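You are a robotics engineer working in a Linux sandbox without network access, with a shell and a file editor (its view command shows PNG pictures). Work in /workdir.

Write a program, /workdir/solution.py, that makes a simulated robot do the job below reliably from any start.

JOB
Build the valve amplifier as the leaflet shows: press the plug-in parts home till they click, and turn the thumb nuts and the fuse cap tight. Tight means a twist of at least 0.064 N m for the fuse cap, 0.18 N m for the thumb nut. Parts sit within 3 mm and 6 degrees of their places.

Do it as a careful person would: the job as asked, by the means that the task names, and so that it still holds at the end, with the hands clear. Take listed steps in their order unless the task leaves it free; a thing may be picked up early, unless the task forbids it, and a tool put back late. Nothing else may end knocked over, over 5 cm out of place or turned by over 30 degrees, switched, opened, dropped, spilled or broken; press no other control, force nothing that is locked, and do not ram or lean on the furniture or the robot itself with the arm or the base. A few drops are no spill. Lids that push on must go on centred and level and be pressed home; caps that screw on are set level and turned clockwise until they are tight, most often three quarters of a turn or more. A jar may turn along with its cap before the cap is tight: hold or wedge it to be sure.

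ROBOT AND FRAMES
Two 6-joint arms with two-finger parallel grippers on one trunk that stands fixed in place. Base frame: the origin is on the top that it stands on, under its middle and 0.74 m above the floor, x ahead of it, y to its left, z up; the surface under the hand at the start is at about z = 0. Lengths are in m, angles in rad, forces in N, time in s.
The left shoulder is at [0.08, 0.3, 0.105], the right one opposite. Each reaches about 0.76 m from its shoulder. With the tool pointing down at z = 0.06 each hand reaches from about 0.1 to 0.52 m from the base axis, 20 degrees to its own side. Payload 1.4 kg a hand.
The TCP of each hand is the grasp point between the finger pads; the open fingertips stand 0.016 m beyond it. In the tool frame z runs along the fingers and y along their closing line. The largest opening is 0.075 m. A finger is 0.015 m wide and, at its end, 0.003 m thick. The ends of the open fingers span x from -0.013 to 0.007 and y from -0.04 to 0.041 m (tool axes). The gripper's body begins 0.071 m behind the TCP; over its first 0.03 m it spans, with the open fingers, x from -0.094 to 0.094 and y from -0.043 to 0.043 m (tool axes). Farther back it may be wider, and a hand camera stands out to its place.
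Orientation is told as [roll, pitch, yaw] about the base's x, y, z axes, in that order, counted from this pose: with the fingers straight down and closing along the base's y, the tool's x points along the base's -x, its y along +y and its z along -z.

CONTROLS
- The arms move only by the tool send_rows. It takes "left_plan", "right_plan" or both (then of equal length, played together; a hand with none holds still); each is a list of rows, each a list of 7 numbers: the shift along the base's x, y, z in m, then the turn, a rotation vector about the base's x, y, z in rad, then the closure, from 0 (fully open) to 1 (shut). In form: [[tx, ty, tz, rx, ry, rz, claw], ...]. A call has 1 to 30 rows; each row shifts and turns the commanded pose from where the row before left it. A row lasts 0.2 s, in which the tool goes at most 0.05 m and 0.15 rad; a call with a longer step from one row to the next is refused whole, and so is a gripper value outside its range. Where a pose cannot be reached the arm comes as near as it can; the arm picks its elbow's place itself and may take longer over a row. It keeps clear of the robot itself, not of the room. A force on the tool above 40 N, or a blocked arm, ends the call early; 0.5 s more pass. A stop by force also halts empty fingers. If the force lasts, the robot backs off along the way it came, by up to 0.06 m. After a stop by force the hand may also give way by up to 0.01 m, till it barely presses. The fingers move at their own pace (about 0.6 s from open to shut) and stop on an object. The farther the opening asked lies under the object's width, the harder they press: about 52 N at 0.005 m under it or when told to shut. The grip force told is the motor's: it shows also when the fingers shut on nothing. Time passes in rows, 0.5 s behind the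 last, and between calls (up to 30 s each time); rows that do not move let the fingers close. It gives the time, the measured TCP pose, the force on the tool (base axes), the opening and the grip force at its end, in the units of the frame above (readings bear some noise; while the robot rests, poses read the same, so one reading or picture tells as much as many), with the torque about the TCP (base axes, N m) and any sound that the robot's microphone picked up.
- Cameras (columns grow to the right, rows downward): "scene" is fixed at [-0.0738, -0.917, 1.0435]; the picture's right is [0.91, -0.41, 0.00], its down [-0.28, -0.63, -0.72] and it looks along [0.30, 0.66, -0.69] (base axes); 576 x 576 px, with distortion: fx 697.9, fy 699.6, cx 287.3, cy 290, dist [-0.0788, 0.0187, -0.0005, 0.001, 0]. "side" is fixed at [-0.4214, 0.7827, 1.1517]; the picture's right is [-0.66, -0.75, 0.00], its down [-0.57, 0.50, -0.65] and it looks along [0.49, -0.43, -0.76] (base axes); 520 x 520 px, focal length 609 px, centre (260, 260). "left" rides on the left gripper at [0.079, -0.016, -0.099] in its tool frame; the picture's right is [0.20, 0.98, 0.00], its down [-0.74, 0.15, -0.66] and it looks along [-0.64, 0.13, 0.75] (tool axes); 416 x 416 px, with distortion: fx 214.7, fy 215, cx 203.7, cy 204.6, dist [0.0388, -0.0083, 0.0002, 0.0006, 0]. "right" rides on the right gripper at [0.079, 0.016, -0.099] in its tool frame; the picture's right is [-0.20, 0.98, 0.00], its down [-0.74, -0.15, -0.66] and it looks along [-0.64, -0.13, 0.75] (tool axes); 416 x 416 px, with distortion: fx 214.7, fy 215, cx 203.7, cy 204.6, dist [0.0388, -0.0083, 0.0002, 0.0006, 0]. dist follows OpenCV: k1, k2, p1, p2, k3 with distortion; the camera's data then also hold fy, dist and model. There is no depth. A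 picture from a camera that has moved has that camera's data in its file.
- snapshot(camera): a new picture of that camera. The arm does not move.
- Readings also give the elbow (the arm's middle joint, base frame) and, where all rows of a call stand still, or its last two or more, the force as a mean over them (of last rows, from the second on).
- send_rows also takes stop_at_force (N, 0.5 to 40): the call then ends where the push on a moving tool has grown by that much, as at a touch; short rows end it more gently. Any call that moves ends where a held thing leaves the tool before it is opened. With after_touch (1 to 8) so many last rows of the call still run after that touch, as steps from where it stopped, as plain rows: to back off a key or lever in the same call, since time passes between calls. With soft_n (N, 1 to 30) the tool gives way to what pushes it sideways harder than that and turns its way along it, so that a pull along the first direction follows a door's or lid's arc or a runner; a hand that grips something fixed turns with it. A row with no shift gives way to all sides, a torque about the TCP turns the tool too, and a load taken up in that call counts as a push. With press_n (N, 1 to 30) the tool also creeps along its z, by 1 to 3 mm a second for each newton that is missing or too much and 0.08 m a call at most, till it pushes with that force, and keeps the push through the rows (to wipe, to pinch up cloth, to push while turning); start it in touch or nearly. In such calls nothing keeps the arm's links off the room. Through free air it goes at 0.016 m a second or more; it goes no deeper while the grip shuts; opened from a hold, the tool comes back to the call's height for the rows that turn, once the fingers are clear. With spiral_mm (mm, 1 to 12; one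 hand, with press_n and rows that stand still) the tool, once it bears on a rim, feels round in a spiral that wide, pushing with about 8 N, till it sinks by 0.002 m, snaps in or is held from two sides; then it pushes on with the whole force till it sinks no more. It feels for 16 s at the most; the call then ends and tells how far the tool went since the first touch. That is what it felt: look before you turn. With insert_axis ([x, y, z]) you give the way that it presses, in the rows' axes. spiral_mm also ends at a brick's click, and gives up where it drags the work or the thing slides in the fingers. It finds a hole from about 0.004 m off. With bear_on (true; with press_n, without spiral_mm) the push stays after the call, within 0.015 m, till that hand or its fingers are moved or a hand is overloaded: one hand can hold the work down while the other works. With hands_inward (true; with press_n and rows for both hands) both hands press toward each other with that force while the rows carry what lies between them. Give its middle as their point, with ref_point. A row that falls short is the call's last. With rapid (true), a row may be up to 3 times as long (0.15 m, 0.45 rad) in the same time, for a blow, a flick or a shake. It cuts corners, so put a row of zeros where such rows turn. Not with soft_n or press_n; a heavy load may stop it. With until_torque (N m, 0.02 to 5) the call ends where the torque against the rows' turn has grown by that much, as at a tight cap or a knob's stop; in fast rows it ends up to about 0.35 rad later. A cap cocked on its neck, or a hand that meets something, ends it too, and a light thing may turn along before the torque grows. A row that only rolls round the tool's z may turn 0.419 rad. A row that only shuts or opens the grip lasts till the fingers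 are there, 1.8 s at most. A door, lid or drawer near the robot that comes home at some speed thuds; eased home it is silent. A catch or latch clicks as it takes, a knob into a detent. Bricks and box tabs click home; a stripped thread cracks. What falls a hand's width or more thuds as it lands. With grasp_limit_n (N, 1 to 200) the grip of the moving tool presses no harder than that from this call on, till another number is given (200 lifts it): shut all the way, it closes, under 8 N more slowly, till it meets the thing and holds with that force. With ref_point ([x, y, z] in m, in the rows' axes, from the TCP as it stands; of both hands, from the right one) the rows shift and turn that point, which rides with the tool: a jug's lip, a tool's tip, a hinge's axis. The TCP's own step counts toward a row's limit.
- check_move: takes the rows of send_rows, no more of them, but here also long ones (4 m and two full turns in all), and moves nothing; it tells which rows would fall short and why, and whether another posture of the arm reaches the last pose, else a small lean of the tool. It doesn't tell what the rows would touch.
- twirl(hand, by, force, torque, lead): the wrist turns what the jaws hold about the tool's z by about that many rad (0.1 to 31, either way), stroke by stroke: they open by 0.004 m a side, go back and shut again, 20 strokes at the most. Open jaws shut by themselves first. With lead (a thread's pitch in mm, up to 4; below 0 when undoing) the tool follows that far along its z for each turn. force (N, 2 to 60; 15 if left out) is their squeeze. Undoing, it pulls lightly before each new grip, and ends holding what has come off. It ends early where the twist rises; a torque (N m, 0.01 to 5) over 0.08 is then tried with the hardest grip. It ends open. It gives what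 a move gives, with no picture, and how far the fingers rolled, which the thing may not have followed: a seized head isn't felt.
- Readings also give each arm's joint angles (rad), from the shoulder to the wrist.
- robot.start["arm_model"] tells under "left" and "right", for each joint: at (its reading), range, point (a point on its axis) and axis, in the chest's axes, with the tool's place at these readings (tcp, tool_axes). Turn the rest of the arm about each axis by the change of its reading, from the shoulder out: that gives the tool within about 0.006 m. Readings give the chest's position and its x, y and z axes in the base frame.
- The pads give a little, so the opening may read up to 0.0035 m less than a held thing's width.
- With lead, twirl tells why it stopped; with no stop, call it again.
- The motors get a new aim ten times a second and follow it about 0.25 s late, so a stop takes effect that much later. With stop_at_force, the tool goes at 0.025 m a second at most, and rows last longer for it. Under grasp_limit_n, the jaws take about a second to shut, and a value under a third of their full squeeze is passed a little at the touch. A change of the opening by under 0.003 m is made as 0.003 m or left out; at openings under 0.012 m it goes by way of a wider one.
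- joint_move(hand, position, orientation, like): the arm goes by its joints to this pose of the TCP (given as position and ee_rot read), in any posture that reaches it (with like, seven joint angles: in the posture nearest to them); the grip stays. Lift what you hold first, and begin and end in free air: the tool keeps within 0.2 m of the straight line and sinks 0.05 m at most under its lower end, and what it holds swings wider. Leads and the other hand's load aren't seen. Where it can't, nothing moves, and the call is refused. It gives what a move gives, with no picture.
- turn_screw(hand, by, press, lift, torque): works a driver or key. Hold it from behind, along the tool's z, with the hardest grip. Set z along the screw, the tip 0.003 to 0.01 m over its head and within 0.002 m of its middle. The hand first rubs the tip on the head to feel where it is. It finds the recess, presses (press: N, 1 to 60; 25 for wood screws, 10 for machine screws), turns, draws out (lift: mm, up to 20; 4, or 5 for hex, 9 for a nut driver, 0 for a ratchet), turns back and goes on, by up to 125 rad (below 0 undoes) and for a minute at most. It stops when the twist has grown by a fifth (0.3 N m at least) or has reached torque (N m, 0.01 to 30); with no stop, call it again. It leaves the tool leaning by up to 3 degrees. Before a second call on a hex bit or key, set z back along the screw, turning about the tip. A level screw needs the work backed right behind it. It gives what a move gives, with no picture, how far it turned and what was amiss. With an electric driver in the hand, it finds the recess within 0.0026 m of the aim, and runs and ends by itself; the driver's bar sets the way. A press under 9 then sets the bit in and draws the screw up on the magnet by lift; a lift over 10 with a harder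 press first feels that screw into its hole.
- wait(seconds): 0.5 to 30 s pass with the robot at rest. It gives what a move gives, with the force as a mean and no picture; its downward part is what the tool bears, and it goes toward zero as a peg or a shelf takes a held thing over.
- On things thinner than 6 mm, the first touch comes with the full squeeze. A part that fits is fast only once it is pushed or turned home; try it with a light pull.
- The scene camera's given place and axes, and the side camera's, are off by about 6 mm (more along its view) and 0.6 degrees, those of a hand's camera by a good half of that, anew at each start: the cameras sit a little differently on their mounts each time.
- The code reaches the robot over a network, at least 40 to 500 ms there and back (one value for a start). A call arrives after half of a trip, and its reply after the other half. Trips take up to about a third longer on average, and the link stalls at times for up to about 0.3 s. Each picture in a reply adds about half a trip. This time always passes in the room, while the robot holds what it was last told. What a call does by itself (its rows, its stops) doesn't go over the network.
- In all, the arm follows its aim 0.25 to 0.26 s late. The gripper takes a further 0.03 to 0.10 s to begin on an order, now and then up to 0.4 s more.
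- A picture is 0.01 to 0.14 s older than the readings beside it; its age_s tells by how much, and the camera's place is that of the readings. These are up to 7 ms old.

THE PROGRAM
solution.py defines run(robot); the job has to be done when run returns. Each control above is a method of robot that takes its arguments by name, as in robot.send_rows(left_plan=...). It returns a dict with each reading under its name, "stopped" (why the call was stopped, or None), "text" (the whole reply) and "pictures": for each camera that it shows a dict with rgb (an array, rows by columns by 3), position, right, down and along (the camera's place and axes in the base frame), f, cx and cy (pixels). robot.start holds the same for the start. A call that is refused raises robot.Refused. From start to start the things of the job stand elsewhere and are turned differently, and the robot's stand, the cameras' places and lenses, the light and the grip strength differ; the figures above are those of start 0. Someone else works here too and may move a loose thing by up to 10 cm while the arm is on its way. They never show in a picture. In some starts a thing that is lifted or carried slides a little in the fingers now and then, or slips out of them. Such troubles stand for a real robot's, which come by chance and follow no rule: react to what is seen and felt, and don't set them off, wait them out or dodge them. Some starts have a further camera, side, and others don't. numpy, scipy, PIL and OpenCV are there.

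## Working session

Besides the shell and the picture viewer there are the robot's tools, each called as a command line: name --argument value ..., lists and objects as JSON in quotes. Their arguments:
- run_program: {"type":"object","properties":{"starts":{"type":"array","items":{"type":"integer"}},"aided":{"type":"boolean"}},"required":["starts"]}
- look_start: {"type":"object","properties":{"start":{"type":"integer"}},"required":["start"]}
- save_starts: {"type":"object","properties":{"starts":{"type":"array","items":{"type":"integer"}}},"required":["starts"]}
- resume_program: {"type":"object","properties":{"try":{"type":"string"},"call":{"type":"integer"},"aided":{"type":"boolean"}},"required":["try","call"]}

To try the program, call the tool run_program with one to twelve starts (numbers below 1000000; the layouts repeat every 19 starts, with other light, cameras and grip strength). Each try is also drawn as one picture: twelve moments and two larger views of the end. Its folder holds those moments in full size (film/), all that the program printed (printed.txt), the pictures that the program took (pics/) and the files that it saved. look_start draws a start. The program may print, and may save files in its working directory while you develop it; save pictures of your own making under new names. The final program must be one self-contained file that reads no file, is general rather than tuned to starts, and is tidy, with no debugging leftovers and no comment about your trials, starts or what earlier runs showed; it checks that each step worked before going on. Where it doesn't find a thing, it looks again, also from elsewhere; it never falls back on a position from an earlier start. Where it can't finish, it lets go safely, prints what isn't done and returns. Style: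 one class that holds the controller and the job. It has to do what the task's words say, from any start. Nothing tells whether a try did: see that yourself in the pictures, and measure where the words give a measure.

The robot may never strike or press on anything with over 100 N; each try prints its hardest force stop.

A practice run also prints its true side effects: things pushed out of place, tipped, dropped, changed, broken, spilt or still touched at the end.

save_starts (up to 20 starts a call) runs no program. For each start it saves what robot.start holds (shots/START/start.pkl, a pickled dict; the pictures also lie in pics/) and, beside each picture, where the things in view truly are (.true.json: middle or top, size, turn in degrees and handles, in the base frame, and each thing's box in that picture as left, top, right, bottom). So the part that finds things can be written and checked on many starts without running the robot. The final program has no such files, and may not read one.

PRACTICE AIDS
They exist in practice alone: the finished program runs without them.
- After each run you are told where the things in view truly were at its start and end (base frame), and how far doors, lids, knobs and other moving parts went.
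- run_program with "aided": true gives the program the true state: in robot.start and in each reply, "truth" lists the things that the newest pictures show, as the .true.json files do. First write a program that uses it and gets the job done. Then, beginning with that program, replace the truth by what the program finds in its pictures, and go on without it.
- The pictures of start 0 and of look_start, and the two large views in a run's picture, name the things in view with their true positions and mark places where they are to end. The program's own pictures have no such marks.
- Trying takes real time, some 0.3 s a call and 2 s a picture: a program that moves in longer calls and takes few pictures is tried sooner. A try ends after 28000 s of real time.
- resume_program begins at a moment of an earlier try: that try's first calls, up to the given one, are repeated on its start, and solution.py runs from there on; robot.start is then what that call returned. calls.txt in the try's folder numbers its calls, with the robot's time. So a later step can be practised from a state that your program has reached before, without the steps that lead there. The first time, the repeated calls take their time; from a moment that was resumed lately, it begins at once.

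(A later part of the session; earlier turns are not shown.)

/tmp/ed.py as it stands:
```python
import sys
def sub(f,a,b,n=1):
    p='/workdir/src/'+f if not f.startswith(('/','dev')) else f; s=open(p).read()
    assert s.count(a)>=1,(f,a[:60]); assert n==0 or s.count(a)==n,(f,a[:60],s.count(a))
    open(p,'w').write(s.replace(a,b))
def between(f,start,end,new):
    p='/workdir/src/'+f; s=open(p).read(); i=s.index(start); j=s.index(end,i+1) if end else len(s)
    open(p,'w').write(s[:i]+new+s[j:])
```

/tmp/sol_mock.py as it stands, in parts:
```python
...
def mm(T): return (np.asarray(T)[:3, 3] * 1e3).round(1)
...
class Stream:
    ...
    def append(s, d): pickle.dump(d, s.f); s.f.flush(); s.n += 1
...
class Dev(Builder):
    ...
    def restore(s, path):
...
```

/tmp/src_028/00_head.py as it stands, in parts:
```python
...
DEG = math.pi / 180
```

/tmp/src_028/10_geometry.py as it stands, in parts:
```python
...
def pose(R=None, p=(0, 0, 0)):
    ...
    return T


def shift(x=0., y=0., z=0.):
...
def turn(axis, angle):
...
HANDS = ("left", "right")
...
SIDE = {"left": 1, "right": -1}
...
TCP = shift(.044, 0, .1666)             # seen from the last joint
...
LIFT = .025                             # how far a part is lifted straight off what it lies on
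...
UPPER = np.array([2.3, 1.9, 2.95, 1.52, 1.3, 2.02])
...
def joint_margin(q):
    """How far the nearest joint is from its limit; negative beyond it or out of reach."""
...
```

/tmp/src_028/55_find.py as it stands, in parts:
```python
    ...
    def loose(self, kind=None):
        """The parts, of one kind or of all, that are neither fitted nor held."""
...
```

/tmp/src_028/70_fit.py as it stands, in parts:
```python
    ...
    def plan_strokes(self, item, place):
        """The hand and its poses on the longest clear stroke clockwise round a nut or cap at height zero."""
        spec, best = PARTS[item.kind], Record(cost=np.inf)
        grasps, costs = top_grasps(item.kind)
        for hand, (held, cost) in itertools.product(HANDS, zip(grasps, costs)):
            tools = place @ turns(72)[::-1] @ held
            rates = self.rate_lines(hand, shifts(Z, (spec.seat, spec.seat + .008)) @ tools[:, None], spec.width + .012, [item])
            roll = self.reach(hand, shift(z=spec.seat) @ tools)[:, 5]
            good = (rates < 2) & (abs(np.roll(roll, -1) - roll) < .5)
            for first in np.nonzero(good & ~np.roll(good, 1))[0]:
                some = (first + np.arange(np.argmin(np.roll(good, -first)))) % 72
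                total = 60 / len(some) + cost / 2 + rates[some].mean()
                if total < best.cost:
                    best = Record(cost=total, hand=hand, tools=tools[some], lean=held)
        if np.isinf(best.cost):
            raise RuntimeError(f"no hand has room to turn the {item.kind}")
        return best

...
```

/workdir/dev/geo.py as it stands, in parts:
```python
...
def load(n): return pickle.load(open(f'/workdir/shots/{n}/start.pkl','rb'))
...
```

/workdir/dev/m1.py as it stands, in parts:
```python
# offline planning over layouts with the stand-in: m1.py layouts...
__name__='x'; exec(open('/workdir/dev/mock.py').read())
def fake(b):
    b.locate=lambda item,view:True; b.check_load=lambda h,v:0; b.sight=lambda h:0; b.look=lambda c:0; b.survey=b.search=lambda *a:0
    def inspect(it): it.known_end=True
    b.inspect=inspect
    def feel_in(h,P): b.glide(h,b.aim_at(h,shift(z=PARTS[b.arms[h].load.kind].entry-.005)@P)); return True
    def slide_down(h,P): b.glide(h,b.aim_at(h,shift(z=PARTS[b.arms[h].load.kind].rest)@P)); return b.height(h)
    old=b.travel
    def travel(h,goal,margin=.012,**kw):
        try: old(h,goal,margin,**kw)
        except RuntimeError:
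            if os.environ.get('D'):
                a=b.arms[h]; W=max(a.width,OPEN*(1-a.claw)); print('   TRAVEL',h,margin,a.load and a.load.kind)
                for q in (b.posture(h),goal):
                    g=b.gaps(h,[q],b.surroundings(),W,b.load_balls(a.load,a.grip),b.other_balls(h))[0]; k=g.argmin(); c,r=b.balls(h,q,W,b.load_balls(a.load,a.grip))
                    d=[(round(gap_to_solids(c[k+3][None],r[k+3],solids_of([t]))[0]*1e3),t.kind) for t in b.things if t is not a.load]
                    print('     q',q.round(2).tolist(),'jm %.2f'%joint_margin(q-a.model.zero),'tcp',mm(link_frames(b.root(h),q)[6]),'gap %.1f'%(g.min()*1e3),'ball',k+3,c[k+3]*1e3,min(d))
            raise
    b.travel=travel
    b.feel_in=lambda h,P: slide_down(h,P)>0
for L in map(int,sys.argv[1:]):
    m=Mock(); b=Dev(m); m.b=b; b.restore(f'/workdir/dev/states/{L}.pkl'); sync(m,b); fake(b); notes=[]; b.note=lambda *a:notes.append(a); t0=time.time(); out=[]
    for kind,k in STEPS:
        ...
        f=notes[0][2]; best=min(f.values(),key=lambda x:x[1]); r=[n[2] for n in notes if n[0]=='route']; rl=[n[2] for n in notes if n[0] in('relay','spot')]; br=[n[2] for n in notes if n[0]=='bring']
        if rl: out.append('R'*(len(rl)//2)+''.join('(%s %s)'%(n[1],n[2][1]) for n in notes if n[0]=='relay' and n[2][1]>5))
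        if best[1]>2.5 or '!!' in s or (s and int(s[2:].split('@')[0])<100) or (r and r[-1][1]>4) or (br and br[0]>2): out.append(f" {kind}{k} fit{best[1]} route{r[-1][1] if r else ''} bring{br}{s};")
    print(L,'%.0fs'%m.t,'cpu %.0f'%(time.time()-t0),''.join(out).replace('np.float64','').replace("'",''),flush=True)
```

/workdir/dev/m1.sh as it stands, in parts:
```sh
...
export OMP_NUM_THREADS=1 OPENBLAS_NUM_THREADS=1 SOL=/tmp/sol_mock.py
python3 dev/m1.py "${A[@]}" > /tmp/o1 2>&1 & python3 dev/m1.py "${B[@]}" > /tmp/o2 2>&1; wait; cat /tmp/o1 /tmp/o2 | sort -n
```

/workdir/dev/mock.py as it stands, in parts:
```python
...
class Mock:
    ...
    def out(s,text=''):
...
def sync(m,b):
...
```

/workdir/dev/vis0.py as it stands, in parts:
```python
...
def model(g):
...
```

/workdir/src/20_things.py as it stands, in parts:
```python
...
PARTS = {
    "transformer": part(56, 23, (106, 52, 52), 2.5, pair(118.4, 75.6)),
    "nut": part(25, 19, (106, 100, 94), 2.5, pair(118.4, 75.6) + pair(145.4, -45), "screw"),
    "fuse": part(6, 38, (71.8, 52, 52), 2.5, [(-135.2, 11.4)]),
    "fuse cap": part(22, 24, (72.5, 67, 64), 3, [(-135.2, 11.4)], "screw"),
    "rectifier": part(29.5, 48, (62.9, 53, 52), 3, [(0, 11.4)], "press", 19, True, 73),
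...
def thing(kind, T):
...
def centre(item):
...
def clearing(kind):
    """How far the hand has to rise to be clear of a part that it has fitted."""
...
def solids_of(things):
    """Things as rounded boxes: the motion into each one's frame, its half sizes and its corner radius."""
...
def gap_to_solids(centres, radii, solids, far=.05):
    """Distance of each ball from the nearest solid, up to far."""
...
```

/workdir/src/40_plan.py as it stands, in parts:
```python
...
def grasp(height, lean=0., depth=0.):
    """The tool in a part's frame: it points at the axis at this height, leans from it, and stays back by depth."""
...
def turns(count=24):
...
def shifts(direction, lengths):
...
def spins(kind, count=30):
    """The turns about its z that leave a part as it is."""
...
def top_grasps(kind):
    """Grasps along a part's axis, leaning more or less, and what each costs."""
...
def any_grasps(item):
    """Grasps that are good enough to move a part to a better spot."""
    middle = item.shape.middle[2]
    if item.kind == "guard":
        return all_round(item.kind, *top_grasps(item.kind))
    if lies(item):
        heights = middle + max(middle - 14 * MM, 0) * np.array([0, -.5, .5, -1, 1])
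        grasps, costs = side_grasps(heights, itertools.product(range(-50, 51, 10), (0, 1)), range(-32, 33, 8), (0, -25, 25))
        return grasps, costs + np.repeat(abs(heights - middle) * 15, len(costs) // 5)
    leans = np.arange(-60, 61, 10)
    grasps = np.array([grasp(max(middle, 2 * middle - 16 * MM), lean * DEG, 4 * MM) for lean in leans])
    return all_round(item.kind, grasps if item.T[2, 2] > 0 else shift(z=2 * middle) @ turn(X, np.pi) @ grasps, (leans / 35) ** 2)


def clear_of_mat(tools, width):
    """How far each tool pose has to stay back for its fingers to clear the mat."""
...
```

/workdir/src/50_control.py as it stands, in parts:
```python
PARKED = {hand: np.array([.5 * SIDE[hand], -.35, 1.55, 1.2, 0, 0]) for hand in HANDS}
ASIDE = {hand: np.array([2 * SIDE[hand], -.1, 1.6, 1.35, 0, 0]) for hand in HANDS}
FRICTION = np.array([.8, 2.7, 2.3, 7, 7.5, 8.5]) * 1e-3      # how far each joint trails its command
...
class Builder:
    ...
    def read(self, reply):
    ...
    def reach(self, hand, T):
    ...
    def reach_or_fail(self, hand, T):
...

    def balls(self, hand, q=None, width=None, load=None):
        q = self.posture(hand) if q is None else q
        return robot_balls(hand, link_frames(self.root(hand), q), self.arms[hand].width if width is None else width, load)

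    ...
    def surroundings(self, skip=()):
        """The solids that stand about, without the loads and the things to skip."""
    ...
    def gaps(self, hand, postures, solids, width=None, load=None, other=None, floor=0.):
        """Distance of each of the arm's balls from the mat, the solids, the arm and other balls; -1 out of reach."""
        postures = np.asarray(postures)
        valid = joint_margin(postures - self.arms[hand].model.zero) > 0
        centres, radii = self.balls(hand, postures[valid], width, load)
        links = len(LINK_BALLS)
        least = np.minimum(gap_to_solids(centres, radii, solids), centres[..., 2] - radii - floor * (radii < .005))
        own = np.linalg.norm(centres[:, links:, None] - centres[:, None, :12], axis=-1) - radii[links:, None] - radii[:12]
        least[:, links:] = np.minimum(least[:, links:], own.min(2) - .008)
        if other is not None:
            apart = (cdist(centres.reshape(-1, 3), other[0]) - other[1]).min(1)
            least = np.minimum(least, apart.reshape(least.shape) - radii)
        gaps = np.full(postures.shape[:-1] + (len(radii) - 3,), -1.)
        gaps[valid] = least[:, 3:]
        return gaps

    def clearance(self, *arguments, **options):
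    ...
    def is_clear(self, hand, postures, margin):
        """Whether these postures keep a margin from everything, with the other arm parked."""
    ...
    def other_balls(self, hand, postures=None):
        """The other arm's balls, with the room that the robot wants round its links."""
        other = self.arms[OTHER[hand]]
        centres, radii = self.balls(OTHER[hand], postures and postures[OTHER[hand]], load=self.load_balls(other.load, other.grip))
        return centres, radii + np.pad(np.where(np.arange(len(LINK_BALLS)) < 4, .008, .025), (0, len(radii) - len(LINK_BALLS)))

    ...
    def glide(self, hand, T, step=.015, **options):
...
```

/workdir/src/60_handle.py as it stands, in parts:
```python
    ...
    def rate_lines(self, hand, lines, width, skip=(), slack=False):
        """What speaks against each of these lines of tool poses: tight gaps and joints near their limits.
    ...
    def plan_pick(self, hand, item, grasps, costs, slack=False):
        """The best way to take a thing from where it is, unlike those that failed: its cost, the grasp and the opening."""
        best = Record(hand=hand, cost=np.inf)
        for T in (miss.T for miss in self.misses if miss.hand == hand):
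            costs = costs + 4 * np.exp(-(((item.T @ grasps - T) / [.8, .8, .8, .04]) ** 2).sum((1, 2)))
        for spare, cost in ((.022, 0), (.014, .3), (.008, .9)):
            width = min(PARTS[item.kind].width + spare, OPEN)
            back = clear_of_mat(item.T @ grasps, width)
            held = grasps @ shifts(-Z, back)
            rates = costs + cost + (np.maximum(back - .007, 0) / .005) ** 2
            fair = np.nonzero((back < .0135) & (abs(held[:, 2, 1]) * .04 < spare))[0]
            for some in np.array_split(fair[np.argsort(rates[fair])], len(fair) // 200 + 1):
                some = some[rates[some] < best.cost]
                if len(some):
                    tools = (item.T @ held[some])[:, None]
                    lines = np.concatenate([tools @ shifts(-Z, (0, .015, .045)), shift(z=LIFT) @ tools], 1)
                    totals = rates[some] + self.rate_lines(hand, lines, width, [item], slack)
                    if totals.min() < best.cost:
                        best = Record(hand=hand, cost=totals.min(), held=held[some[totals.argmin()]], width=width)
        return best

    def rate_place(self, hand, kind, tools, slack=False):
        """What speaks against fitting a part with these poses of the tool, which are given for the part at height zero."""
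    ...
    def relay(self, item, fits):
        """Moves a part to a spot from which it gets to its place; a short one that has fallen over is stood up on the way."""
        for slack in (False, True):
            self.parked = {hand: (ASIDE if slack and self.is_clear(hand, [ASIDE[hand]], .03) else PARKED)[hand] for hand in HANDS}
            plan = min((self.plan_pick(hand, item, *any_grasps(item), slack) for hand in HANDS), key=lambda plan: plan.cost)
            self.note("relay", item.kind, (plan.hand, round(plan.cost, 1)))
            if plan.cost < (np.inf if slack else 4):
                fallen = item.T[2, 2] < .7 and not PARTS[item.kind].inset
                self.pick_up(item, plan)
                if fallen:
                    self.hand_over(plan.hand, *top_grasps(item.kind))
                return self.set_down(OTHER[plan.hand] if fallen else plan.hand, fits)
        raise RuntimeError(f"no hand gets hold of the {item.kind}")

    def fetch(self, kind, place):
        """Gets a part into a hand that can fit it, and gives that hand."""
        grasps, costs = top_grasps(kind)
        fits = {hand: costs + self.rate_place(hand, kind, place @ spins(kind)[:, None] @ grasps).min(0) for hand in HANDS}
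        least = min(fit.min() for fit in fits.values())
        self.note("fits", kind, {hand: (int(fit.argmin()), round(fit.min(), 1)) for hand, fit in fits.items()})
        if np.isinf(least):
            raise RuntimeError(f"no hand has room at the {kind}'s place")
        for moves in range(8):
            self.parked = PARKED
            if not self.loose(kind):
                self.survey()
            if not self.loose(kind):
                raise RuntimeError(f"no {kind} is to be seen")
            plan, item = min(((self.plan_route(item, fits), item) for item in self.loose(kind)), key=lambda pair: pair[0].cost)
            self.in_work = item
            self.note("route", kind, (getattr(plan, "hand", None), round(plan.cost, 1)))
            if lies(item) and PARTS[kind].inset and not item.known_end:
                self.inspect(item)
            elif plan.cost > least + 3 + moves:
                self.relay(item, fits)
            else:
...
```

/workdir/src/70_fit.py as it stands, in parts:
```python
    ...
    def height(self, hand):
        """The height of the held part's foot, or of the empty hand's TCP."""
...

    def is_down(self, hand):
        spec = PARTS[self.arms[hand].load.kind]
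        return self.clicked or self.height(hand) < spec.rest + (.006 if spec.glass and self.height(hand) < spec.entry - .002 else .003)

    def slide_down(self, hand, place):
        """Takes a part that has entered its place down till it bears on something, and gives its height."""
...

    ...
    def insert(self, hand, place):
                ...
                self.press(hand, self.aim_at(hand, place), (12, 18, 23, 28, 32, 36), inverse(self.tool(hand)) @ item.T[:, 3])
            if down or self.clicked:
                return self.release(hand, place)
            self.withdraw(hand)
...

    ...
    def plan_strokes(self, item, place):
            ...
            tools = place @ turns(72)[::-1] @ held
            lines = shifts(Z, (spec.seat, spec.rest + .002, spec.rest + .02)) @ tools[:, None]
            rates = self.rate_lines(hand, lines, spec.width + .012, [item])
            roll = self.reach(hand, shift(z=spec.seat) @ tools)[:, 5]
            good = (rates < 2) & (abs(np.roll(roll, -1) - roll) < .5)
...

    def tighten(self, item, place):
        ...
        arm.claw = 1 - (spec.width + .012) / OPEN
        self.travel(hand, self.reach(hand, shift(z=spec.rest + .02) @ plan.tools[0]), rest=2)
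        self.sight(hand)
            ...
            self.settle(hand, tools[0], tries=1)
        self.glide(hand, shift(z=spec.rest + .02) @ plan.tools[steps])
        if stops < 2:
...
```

```bash
cd /workdir; cat > /tmp/e.py <<'E'
exec(open('/workdir/dev/ed.py').read())
between('70_fit.py','    def is_down(','    def slide_down(','''    def is_down(self, hand):
        return self.clicked or self.height(hand) < PARTS[self.arms[hand].load.kind].rest + .003

''')
sub('70_fit.py','''            if down or self.clicked:
                return self.release''','''            if self.clicked or (down and not spec.glass):
                return self.release''')
sub('dev/m1.py','b.feel_in=lambda h,P: slide_down(h,P)>0','b.feel_in=lambda h,P,s: slide_down(h,P)>0')
sub('dev/m1.py',"b.restore(f'/workdir/dev/states/{L}.pkl');","b.restore(f'/workdir/dev/states/{L}.pkl'); b.things.append(thing('bases',np.eye(4)));")
sub('dev/m1.py',"if rl: out.append('R'*(len(rl)//2)+","if rl: out.append('R'*sum(n[0]=='spot' for n in notes)+''.join('~%d'%n[2][2] for n in notes if n[0]=='spot' and n[2][2])+''.join('_%d'%(n[2]*1e3) for n in notes if n[0]=='spare' and n[2]<.04)+")
E
python3 /tmp/e.py && ./build.sh dev/xlib.py dev/x14.py; grep -B3 "^   sight.* 0\.[01][0-9] [0-9]*$" runs/028_start*/log.txt | grep "sight\|in hand\|strokes" | cut -c1-120;  D=1 timeout 560 dev/m1.sh $(seq 0 18)
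```

```text
2289 solution.py
runs/028_start57/log.txt-   strokes left (90, array([  0., 165.,   0.,   0.,   0.,  19.]))
runs/028_start57/log.txt:   sight left [-0.1 -0.1  0.  -0.2  0.4  0.2] 0.05 93
runs/028_start57/log.txt-   strokes left (90, array([  0., 165.,   0.,   0.,   0.,  19.]))
runs/028_start57/log.txt:   sight left [-0.  -0.   0.  -0.1  0.2  0.2] 0.01 91
runs/028_start57/log.txt-   strokes left (90, array([  0., 165.,   0.,   0.,   0.,  19.]))
runs/028_start57/log.txt:   sight left [-0.1 -0.   0.  -0.1  0.3  0.2] 0.03 91
runs/028_start67/log.txt-   strokes left (130, array([  0., 165.,   0.,   0.,   0.,  19.]))
runs/028_start67/log.txt:   sight left [-0.1  0.2  0.1  0.4  0.  -0.4] 0.13 378
0 742s cpu 17 RRRR output valve1 fit1.1 route4.6 bring[(0.2)];R nut2 fit2.6 route3.6 bring[(1.8)] l15@24;
1 693s cpu 15 R capacitor0 fit0.6 route4.2 bring[(1.6)];R nut2 fit2.2 route3.1 bring[(0.5)] l80@-15;
2 801s cpu 21 RRRRRR guard0 fit1.1 route4.7 bring[(2.2)];R
3 855s cpu 23 RRRR_22R_34RRR
4 902s cpu 25 RRRRRR_28RRRRRR knob1 fit2.6 route3.4 bring[(1.4)];
5 758s cpu 22 RRRRRRR(nut inf) knob1 fit1.1 route4.1 bring[(0.2)];
6 717s cpu 22 RRRR
7 637s cpu 15 RR knob0 fitinf route bring[] !!no hand has room at the knobs place[fetch];
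8 757s cpu 18 RRR_28 input valve0 fit0.6 route4.1 bring[(1.1)];R(output valve inf)(output valve inf) output valve1 fit1.1 routeinf bring[] !!no hand gets hold of the output valve[fetch, relay];RR_22R
9 890s cpu 24 RRRR_22RRRR_22RRR knob1 fit2.7 route2.7 bring[(1.5)];
10 851s cpu 23  nut1 fit2.2 route2.2 bring[(0.9)] l90@-15;RRR_28R_28R_28RRRRR nut3 fit2.1 route2.2 bring[(0.9)] l80@-15;
11 605s cpu 18 R(input valve inf)(input valve inf) input valve1 fit0.3 routeinf bring[] !!no hand gets hold of the input valve[fetch, relay];
12 851s cpu 21 RRR_28RR_34RRRR nut3 fit1.6 route bring[] !!no nut is to be seen[fetch];R
13 700s cpu 19 RRR
14 634s cpu 14 RR knob0 fitinf route bring[] !!no hand has room at the knobs place[fetch];
15 694s cpu 21 R transformer1 fit2.8 route2.8 bring[(0.8)]; nut1 fit2.7 route2.7 bring[(0.8)] r20@32;R(rectifier 5.4)
16 669s cpu 15 RR can1 fit1.1 route4.1 bring[(0.0)];
17 701s cpu 17 RRRR
18 748s cpu 20 RRR_34R output valve1 fit0.8 route4.4 bring[(0.6)];R
```

```bash
cd /workdir; cat > /tmp/e.py <<'E'
exec(open('/workdir/dev/ed.py').read())
sub('70_fit.py','''            lines = shifts(Z, (spec.seat, spec.rest + .002, spec.rest + .02)) @ tools[:, None]
            rates = self.rate_lines(hand, lines, spec.width + .012, [item])
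''','''            rates = self.rate_lines(hand, shifts(Z, (spec.seat, spec.seat + .008)) @ tools[:, None], spec.width + .012, [item])
''')
sub('70_fit.py','self.reach(hand, shift(z=spec.rest + .02) @ plan.tools[0])','self.reach(hand, self.righted(hand, shift(z=spec.rest + .022) @ plan.tools[0]))')
sub('70_fit.py','self.glide(hand, shift(z=spec.rest + .02) @ plan.tools[steps])','self.glide(hand, self.righted(hand, shift(z=spec.rest + .022) @ plan.tools[steps]))')
sub('50_control.py','''    def balls(self, hand''','''    def righted(self, hand, T):
        """The pose turned about its TCP as far as the limit of the wrist's pitch asks."""
        for _ in range(4):
            q = self.reach_or_fail(hand, T) - self.arms[hand].model.zero
            T = pose(turn(turn(Z, q[0])[:3, 1], min(UPPER[3] - .04 - q[3], 0))[:3, :3] @ T[:3, :3], T[:3, 3])
        return T

    def balls(self, hand''')
E
python3 /tmp/e.py && ./build.sh dev/xlib.py dev/x14.py; cat > dev/m3.py <<'E'
# why can a part not be picked: m3.py layout:kind:k ...
__name__='x'; exec(open('/workdir/dev/mock.py').read())
def why(b,h,qq,W,skip,links):
    g=b.gaps(h,qq,b.surroundings(skip),W,other=links,floor=-.006); l,j=np.unravel_index(g.argmin(),g.shape); c,r=b.balls(h,qq[l],W); c=c[j+3]; r0=r[j+3]; C,R=b.balls(h,qq[l],W)
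    d=[(round(gap_to_solids(c[None],r0,solids_of([t]))[0]*1e3,1),t.kind) for t in b.things if not any(t is s for s in skip)]+[(round((np.linalg.norm(links[0]-c,axis=1)-links[1]-r0).min()*1e3,1),'other'),(round((c[2]-r0)*1e3,1),'floor')]
    if j+3>=18: d.append((round((np.linalg.norm(C[:12]-c,axis=1)-R[:12]-r0).min()*1e3-8,1),'own'))
    return 'line %d ball %d %s'%(l,j+3,str(sorted(d)[:2]).replace('np.float64',''))
for a in sys.argv[1:]:
    L,kind,k=a.split(':'); m=Mock(); b=Dev(m); m.b=b; b.restore(f'/tmp/mock/state_fail_{L}_{kind[:3]}{k}.pkl'); sync(m,b)
    print(a,'chassis',mm(b.chassis.T),'room',mm(b.room.T),'aside',[b.clearance(h,[ASIDE[h]],b.surroundings())*1e3 for h in HANDS])
    b.parked={h:(ASIDE if b.is_clear(h,[ASIDE[h]],.03) else PARKED)[h] for h in HANDS}
    P=b.chassis.T@shift(*PARTS[kind].places[int(k)]); G,c=top_grasps(kind); tools=(P@spins(kind)[:,None]@G).reshape(-1,4,4); spec=PARTS[kind]
    for h in HANDS:
        links=[p[:18] for p in b.other_balls(h,PARKED)]; lines=shifts(Z,np.linspace(spec.seat, max(spec.over + .014, spec.seat + clearing(kind)), 5))@tools[:,None]; q=b.reach(h,lines); jm=joint_margin(q-b.arms[h].model.zero).min(1); q=q[jm>.04]
        if len(q): g=b.gaps(h,q,b.surroundings(),spec.width+.012,other=links,floor=-.006).min((1,2)); print('  place',mm(P),h,'gap %.1f'%(g.max()*1e3),why(b,h,q[g.argmax()],spec.width+.012,[],links))
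    for it in b.loose(kind):
        print(' at',centre(it)*1e3,'axis',it.T[:3,2].round(2).tolist(),sorted((round(gap_to_solids(centre(it)[None],0,solids_of([t]),1.)[0]*1e3),t.kind) for t in b.things if t is not it)[:3])
        G,c=any_grasps(it)
        for h in HANDS:
            W=PARTS[kind].width+.008; back=clear_of_mat(it.T@G,W); tools=(it.T@G@shifts(-Z,back))[:,None]; lines=np.concatenate([tools@shifts(-Z,(0,.015,.045)),shift(z=LIFT)@tools],1)
            q=b.reach(h,lines); jm=joint_margin(q-b.arms[h].model.zero).min(1); ok=(jm>0)&(back<.0135)
            if not ok.any(): print('  ',h,'unreachable',jm.max().round(2)); continue
            links=[p[:18] for p in b.other_balls(h,b.parked)]
            g=b.gaps(h,q[ok],b.surroundings([it]),W,other=links,floor=-.006).min(1); i=g.min(1).argmax()
            print('  ',h,'n',ok.sum(),'best gap %.1f'%(g[i].min()*1e3),'jm %.2f'%jm[ok][i],'q',q[ok][i,0].round(2).tolist(),'y_z %.2f'%G[ok][i][2,1],why(b,h,q[ok][i],W,[it],links))
E
python3 dev/m3.py "11:input valve:1" "8:output valve:1" 7:knob:0 14:knob:0 | grep -v "^ at.*knob"
```

```text
2295 solution.py
11:input valve:1 chassis [ 317.4 -165.9    0. ] room [   0. -180.    0.] aside [array([-17.9]), array([50.])]
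  place [ 272.2 -137.     0. ] left gap 20.7 line 0 ball 73 [((20.7), 'chassis'), ((32.9), 'capacitor')]
  place [ 272.2 -137.     0. ] right gap 20.7 line 0 ball 40 [((20.7), 'chassis'), ((28.3), 'input valve')]
 at [135.2 284.   10.7] axis [-0.28, -0.96, 0.0] [(32, 'stand'), (44, 'bases'), (145, 'rack')]
   left n 1157 best gap -3.9 jm 0.20 q [0.35, 0.11, 2.43, 1.2, -0.03, -0.57] y_z -0.41 line 3 ball 46 [((-3.9), 'own'), ((33.6), 'bases')]
   right n 174 best gap -6.1 jm 0.75 q [1.29, 0.76, 1.41, 0.18, 0.51, -0.09] y_z 0.41 line 0 ball 68 [((-6.1), 'other'), ((50.0), 'bases')]
8:output valve:1 chassis [338.7 227.9   0. ] room [  0. 230.   0.] aside [array([50.]), array([-42.])]
  place [287.6 312.5   0. ] left gap 22.0 line 0 ball 85 [((22.0), 'input valve'), ((29.2), 'capacitor')]
 at [667.2 498.1  10.7] axis [0.28, 0.96, 0.0] [(88, 'leaflet'), (115, 'can'), (133, 'room')]
   left n 27 best gap -7.5 jm 0.41 q [0.26, 1.0, 0.93, 0.5, 0.19, -0.62] y_z 0.41 line 0 ball 35 [((-7.5), 'leaflet'), ((22.9), 'floor')]
   right unreachable -1.0
7:knob:0 chassis [ 298.  -257.2    0. ] room [   0. -260.    0.] aside [array([-42.]), array([50.])]
  place [ 203.8 -311.6    0. ] right gap -0.7 line 2 ball 101 [((-0.7), 'own'), ((47.0), 'bases')]
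 at [ 112.7 -468.6    9.6] axis [0.0, 0.0, 1.0] [(64, 'bases'), (65, 'stand'), (82, 'chassis')]
   left unreachable -1.0
   right n 200 best gap 7.5 jm 0.37 q [-1.65, -0.3, 2.56, 0.89, 0.16, 1.49] y_z 0.00 line 0 ball 73 [((1.5), 'floor'), ((43.5), 'bases')]
 at [ 388.1 -596.     9.6] axis [0.0, 0.0, 1.0] [(65, 'cradle'), (170, 'chassis'), (195, 'transformer')]
   left unreachable -1.0
   right n 150 best gap 7.5 jm 0.28 q [-0.44, 0.65, 1.6, 0.83, -0.52, -1.72] y_z 0.00 line 0 ball 40 [((1.5), 'floor'), ((50.0), 'bases')]
14:knob:0 chassis [ 305.5 -264.     0. ] room [   0. -290.    0.] aside [array([-46.]), array([50.])]
  place [ 213.4 -321.7    0. ] right gap -0.0 line 0 ball 59 [((-0.0), 'guard'), ((15.0), 'output valve')]
 at [ 152.6 -318.6    9.6] axis [0.0, 0.0, 1.0] [(38, 'chassis'), (49, 'stand'), (62, 'bases')]
   left n 21 best gap -3.3 jm 0.22 q [-1.4, 1.05, 0.78, 0.63, -0.19, 0.21] y_z 0.00 line 0 ball 67 [((-3.3), 'chassis'), ((37.3), 'floor')]
   right n 213 best gap -6.1 jm 0.22 q [-1.11, 0.16, 2.51, 1.09, 0.35, 0.46] y_z 0.00 line 0 ball 68 [((-6.1), 'floor'), ((4.8), 'chassis')]
 at [ 249.4 -467.9    9.6] axis [0.0, 0.0, 1.0] [(39, 'chassis'), (92, 'guard'), (99, 'nut')]
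   left unreachable -1.0
   right n 204 best gap 7.5 jm 0.08 q [-0.75, 0.54, 1.71, 1.25, 0.02, 0.09] y_z 0.00 line 0 ball 40 [((1.5), 'floor'), ((26.3), 'chassis')]
```

```bash
cd /workdir; cat > /tmp/e.py <<'E'
exec(open('/workdir/dev/ed.py').read())
sub('50_control.py','[2 * SIDE[hand], -.1, 1.6, 1.35, 0, 0]','[2.2 * SIDE[hand], -.25, 1.5, 1.4, 0, 0]')
sub('50_control.py','own.min(2) - .008','own.min(2) - .004')
sub('50_control.py','< 4, .008, .025)','< 4, .004, .025)')
sub('40_plan.py','range(-32, 33, 8), (0, -25, 25))','range(-32, 33, 8), (0, -25, 25, -42, 42))')
sub('60_handle.py','((.022, 0), (.014, .3), (.008, .9))','((.022, 0), (.014, .3), (.008, .9), (.042, 1.))')
sub('60_handle.py','''            fair = np.nonzero((back < .0135) & (abs(held[:, 2, 1]) * .04 < spare))[0]
''','''            skew = abs(held[:, 2, 1])
            fair = np.nonzero((back < .0135) & (width * np.sqrt(1 - skew ** 2) > PARTS[item.kind].width + .034 * skew + .002))[0]
''')
sub('60_handle.py','''        fits = {hand: costs + self.rate_place(hand, kind, place @ spins(kind)[:, None] @ grasps).min(0) for hand in HANDS}
        least = min(fit.min() for fit in fits.values())
''','''        for slack in (False, True):
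            fits = {hand: costs + self.rate_place(hand, kind, place @ spins(kind)[:, None] @ grasps, slack).min(0) for hand in HANDS}
            least = min(fit.min() for fit in fits.values())
            if np.isfinite(least):
                break
''')
sub('60_handle.py','''        if np.isinf(least):
            raise RuntimeError(f"no hand has room at the {kind}'s place")
''','')
sub('60_handle.py','''            if np.isfinite(least):
                break
''','''            if np.isfinite(least):
                break
        else:
            raise RuntimeError(f"no hand has room at the {kind}'s place")
''')
E
python3 /tmp/e.py && ./build.sh dev/xlib.py dev/x14.py;  D=1 timeout 570 dev/m1.sh $(seq 0 18)
```

```text
2299 solution.py
0 742s cpu 16 RRRR output valve1 fit1.1 route4.6 bring[(0.2)];R nut2 fit2.6 route3.6 bring[(1.8)] l80@-15;
1 689s cpu 14 R capacitor0 fit0.6 route4.2 bring[(1.6)];R
2 808s cpu 22 RRR_34RRR guard0 fit1.1 route4.6 bring[(0.5)];R
3 856s cpu 23 RRRR_22R_34RRR
4 899s cpu 27 RRRRRR_28RRRR_22RR
5 758s cpu 22 RRRRRRR(nut inf) knob1 fit1.1 route4.1 bring[(0.2)];
6 704s cpu 19 RRR
7 663s cpu 15 RR knob0 fit4.3 route4.3 bring[(3.0)];
8 829s cpu 21 RRR_22 input valve0 fit0.6 route4.1 bring[(1.2)];RR_34(output valve 9.4)(output valve 9.4)RR_22R
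9 888s cpu 25 RRRR_22RRRR_22RRR knob1 fit2.7 route2.7 bring[(1.5)];
10 845s cpu 26 RRR_28R_28R_28RRRRR
11 681s cpu 22 RR(input valve inf)(input valve 6.2)
12 851s cpu 23 RRR_28RR_34RRRR nut3 fit1.6 route bring[] !!no nut is to be seen[fetch];R
13 686s cpu 20 RR
14 630s cpu 17 RR(knob inf)(knob inf) knob1 fit0.5 routeinf bring[] !!no hand gets hold of the knob[fetch, relay];
15 693s cpu 18 R transformer1 fit2.8 route2.8 bring[(0.8)]; nut1 fit2.7 route2.7 bring[(0.8)] r75@-15;R
16 653s cpu 16 R output valve1 fit1.1 route5.0 bring[(0.6)];
17 698s cpu 18 RRRR
18 748s cpu 22 RRR_34R output valve1 fit0.8 route4.4 bring[(0.6)];R
```

```bash
cd /workdir; python3 dev/m3.py 14:knob:1; cat > /tmp/k6.py <<'E'
exec(open('/workdir/dev/m3.py').read().split('for a in sys.argv')[0])
m=Mock(); b=Dev(m); m.b=b; b.restore(f'/tmp/mock/state_fail_14_kno1.pkl'); sync(m,b); kind='knob'; it=b.loose(kind)[0]; print(centre(it)*1e3)
opts=list(itertools.product(range(-60,61,5),(0,-12,12,-24,24),(.004,.008)))
G0=np.array([shift(z=.0096)@turn(X,r*DEG)@grasp(0,l*DEG,d) for l,r,d in opts]); G=(turns(60)[:,None]@G0).reshape(-1,4,4)
for h in HANDS:
    W=.035; back=clear_of_mat(it.T@G,W); tools=(it.T@G@shifts(-Z,back))[:,None]; lines=np.concatenate([tools@shifts(-Z,(0,.015,.045)),shift(z=LIFT)@tools],1)
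    q=b.reach(h,lines); jm=joint_margin(q-b.arms[h].model.zero).min(1); ok=np.nonzero((jm>0)&(back<.0135))[0]; links=[p[:18] for p in b.other_balls(h,PARKED)]
    g=np.concatenate([b.gaps(h,q[s],b.surroundings([it]),W,other=links,floor=-.006).min((1,2)) for s in np.array_split(ok,30) if len(s)])
    for i in np.argsort(-g)[:6]: k=ok[i]; print(h,'%.1f'%(g[i]*1e3),opts[k%len(opts)],k//len(opts)*6,'back %.1f'%(back[k]*1e3),'jm %.2f'%jm[k],q[k,0].round(2).tolist(),why(b,h,q[k],W,[it],links))
E
python3 /tmp/k6.py
```

```text
14:knob:1 chassis [ 305.5 -264.     0. ] room [   0. -290.    0.] aside [array([-42.]), array([50.])]
  place [ 213.9 -205.5    0. ] left gap -13.5 line 0 ball 68 [((-13.5), 'guard'), ((-12.6), 'nut')]
  place [ 213.9 -205.5    0. ] right gap 6.6 line 0 ball 40 [((6.6), 'chassis'), ((36.2), 'can')]
 at [ 152.6 -318.6    9.6] axis [0.0, 0.0, 1.0] [(38, 'chassis'), (49, 'stand'), (62, 'bases')]
   left n 21 best gap -4.1 jm 0.22 q [-1.4, 1.05, 0.78, 0.63, -0.19, 0.21] y_z 0.00 line 2 ball 18 [((-4.1), 'other'), ((50.0), 'bases')]
   right n 213 best gap -4.5 jm 0.24 q [-1.04, -0.05, 2.57, 1.06, 0.29, 0.57] y_z 0.00 line 3 ball 105 [((-8.5), 'own'), ((32.2), 'bases')]
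[ 152.6 -318.6    9.6]
left -6.1 (-40, -12, 0.004) 276 back 9.2 jm 0.29 [-1.36, 1.02, 0.84, 0.58, -0.24, -0.06] line 3 ball 104 [((-6.1), 'other'), ((50.0), 'bases')]
left -6.1 (-40, -12, 0.008) 276 back 5.2 jm 0.29 [-1.36, 1.02, 0.84, 0.58, -0.24, -0.06] line 3 ball 104 [((-6.1), 'other'), ((50.0), 'bases')]
left -6.8 (-30, -24, 0.004) 300 back 13.3 jm 0.12 [-1.34, 1.08, 0.71, 0.72, -0.2, -0.48] line 0 ball 61 [((-6.8), 'chassis'), ((14.6), 'knob')]
left -6.8 (-30, -24, 0.008) 300 back 9.3 jm 0.12 [-1.34, 1.08, 0.71, 0.72, -0.2, -0.48] line 0 ball 61 [((-6.8), 'chassis'), ((14.6), 'knob')]
left -7.4 (-45, -12, 0.004) 276 back 9.5 jm 0.56 [-1.36, 0.92, 1.08, 0.36, -0.23, -0.08] line 0 ball 72 [((-7.4), 'chassis'), ((33.2), 'knob')]
left -7.4 (-45, -12, 0.008) 276 back 5.5 jm 0.56 [-1.36, 0.92, 1.08, 0.36, -0.23, -0.08] line 0 ball 72 [((-7.4), 'chassis'), ((33.2), 'knob')]
right -1.2 (35, 0, 0.004) 264 back 4.1 jm 0.23 [-1.08, 0.06, 2.54, 1.07, 0.32, 0.51] line 3 ball 105 [((-5.2), 'own'), ((29.4), 'bases')]
right -1.2 (35, 0, 0.008) 264 back 0.1 jm 0.23 [-1.08, 0.06, 2.54, 1.07, 0.32, 0.51] line 3 ball 105 [((-5.2), 'own'), ((29.4), 'bases')]
right -2.1 (15, -24, 0.008) 234 back 8.0 jm 0.11 [-0.93, -0.11, 2.52, 1.21, 0.13, 1.3] line 0 ball 67 [((-2.1), 'chassis'), ((25.1), 'knob')]
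right -2.1 (15, -24, 0.004) 234 back 12.0 jm 0.11 [-0.93, -0.11, 2.52, 1.21, 0.13, 1.3] line 0 ball 67 [((-2.1), 'chassis'), ((25.1), 'knob')]
right -2.2 (-35, 24, 0.008) 54 back 9.9 jm 0.02 [-0.8, -0.12, 2.49, 1.29, 0.53, -1.75] line 0 ball 93 [((-2.2), 'chassis'), ((7.5), 'knob')]
right -2.7 (35, -12, 0.008) 258 back 4.9 jm 0.17 [-1.05, 0.11, 2.49, 1.14, 0.25, 0.73] line 0 ball 72 [((-2.7), 'chassis'), ((28.2), 'knob')]
```

```bash
cd /workdir; ls; wc -l src/*; cat build.sh; cat lg.sh; ls runs | tail -20
```

```text
build.sh
dev
lg.sh
pics
runs
shots
solution.py
src
start0
v
    14 src/00_head.py
   170 src/10_geometry.py
   177 src/20_things.py
   238 src/30_vision.py
   218 src/35_find.py
   226 src/40_plan.py
   312 src/50_control.py
   159 src/55_find.py
   298 src/60_handle.py
   212 src/70_fit.py
    70 src/80_job.py
  2094 total
#!/bin/bash
# usage: build.sh [experiment files]
cd /workdir
if [ -z "$1" ]; then cat src/*.py > solution.py; else cat src/*.py dev/devlib.py "$@" > solution.py; fi
python3 -c "import ast;ast.parse(open('/workdir/solution.py').read())" && wc -l solution.py
#!/bin/bash
# lg.sh NNN_startS [width]: the log from the survey's end on
sed -n '/CHECKPOINT survey/,$p' /workdir/runs/$1*/log.txt | grep -v "^   blob\|^  blob" | sed "s/array//g; s/np.float64//g; s/np.float32//g; s/  */ /g; s/[][(),']//g; s/tool err//; s/truth in chassis/TR/" | cut -c1-${2:-200}
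025_start49
025_start54
026_start35
027_start35
028_start57
028_start58
028_start59
028_start60
028_start61
028_start62
028_start63
028_start64
028_start66
028_start67
028_start68
028_start70
029_start57
029_start58
029_start59
029_start60
```

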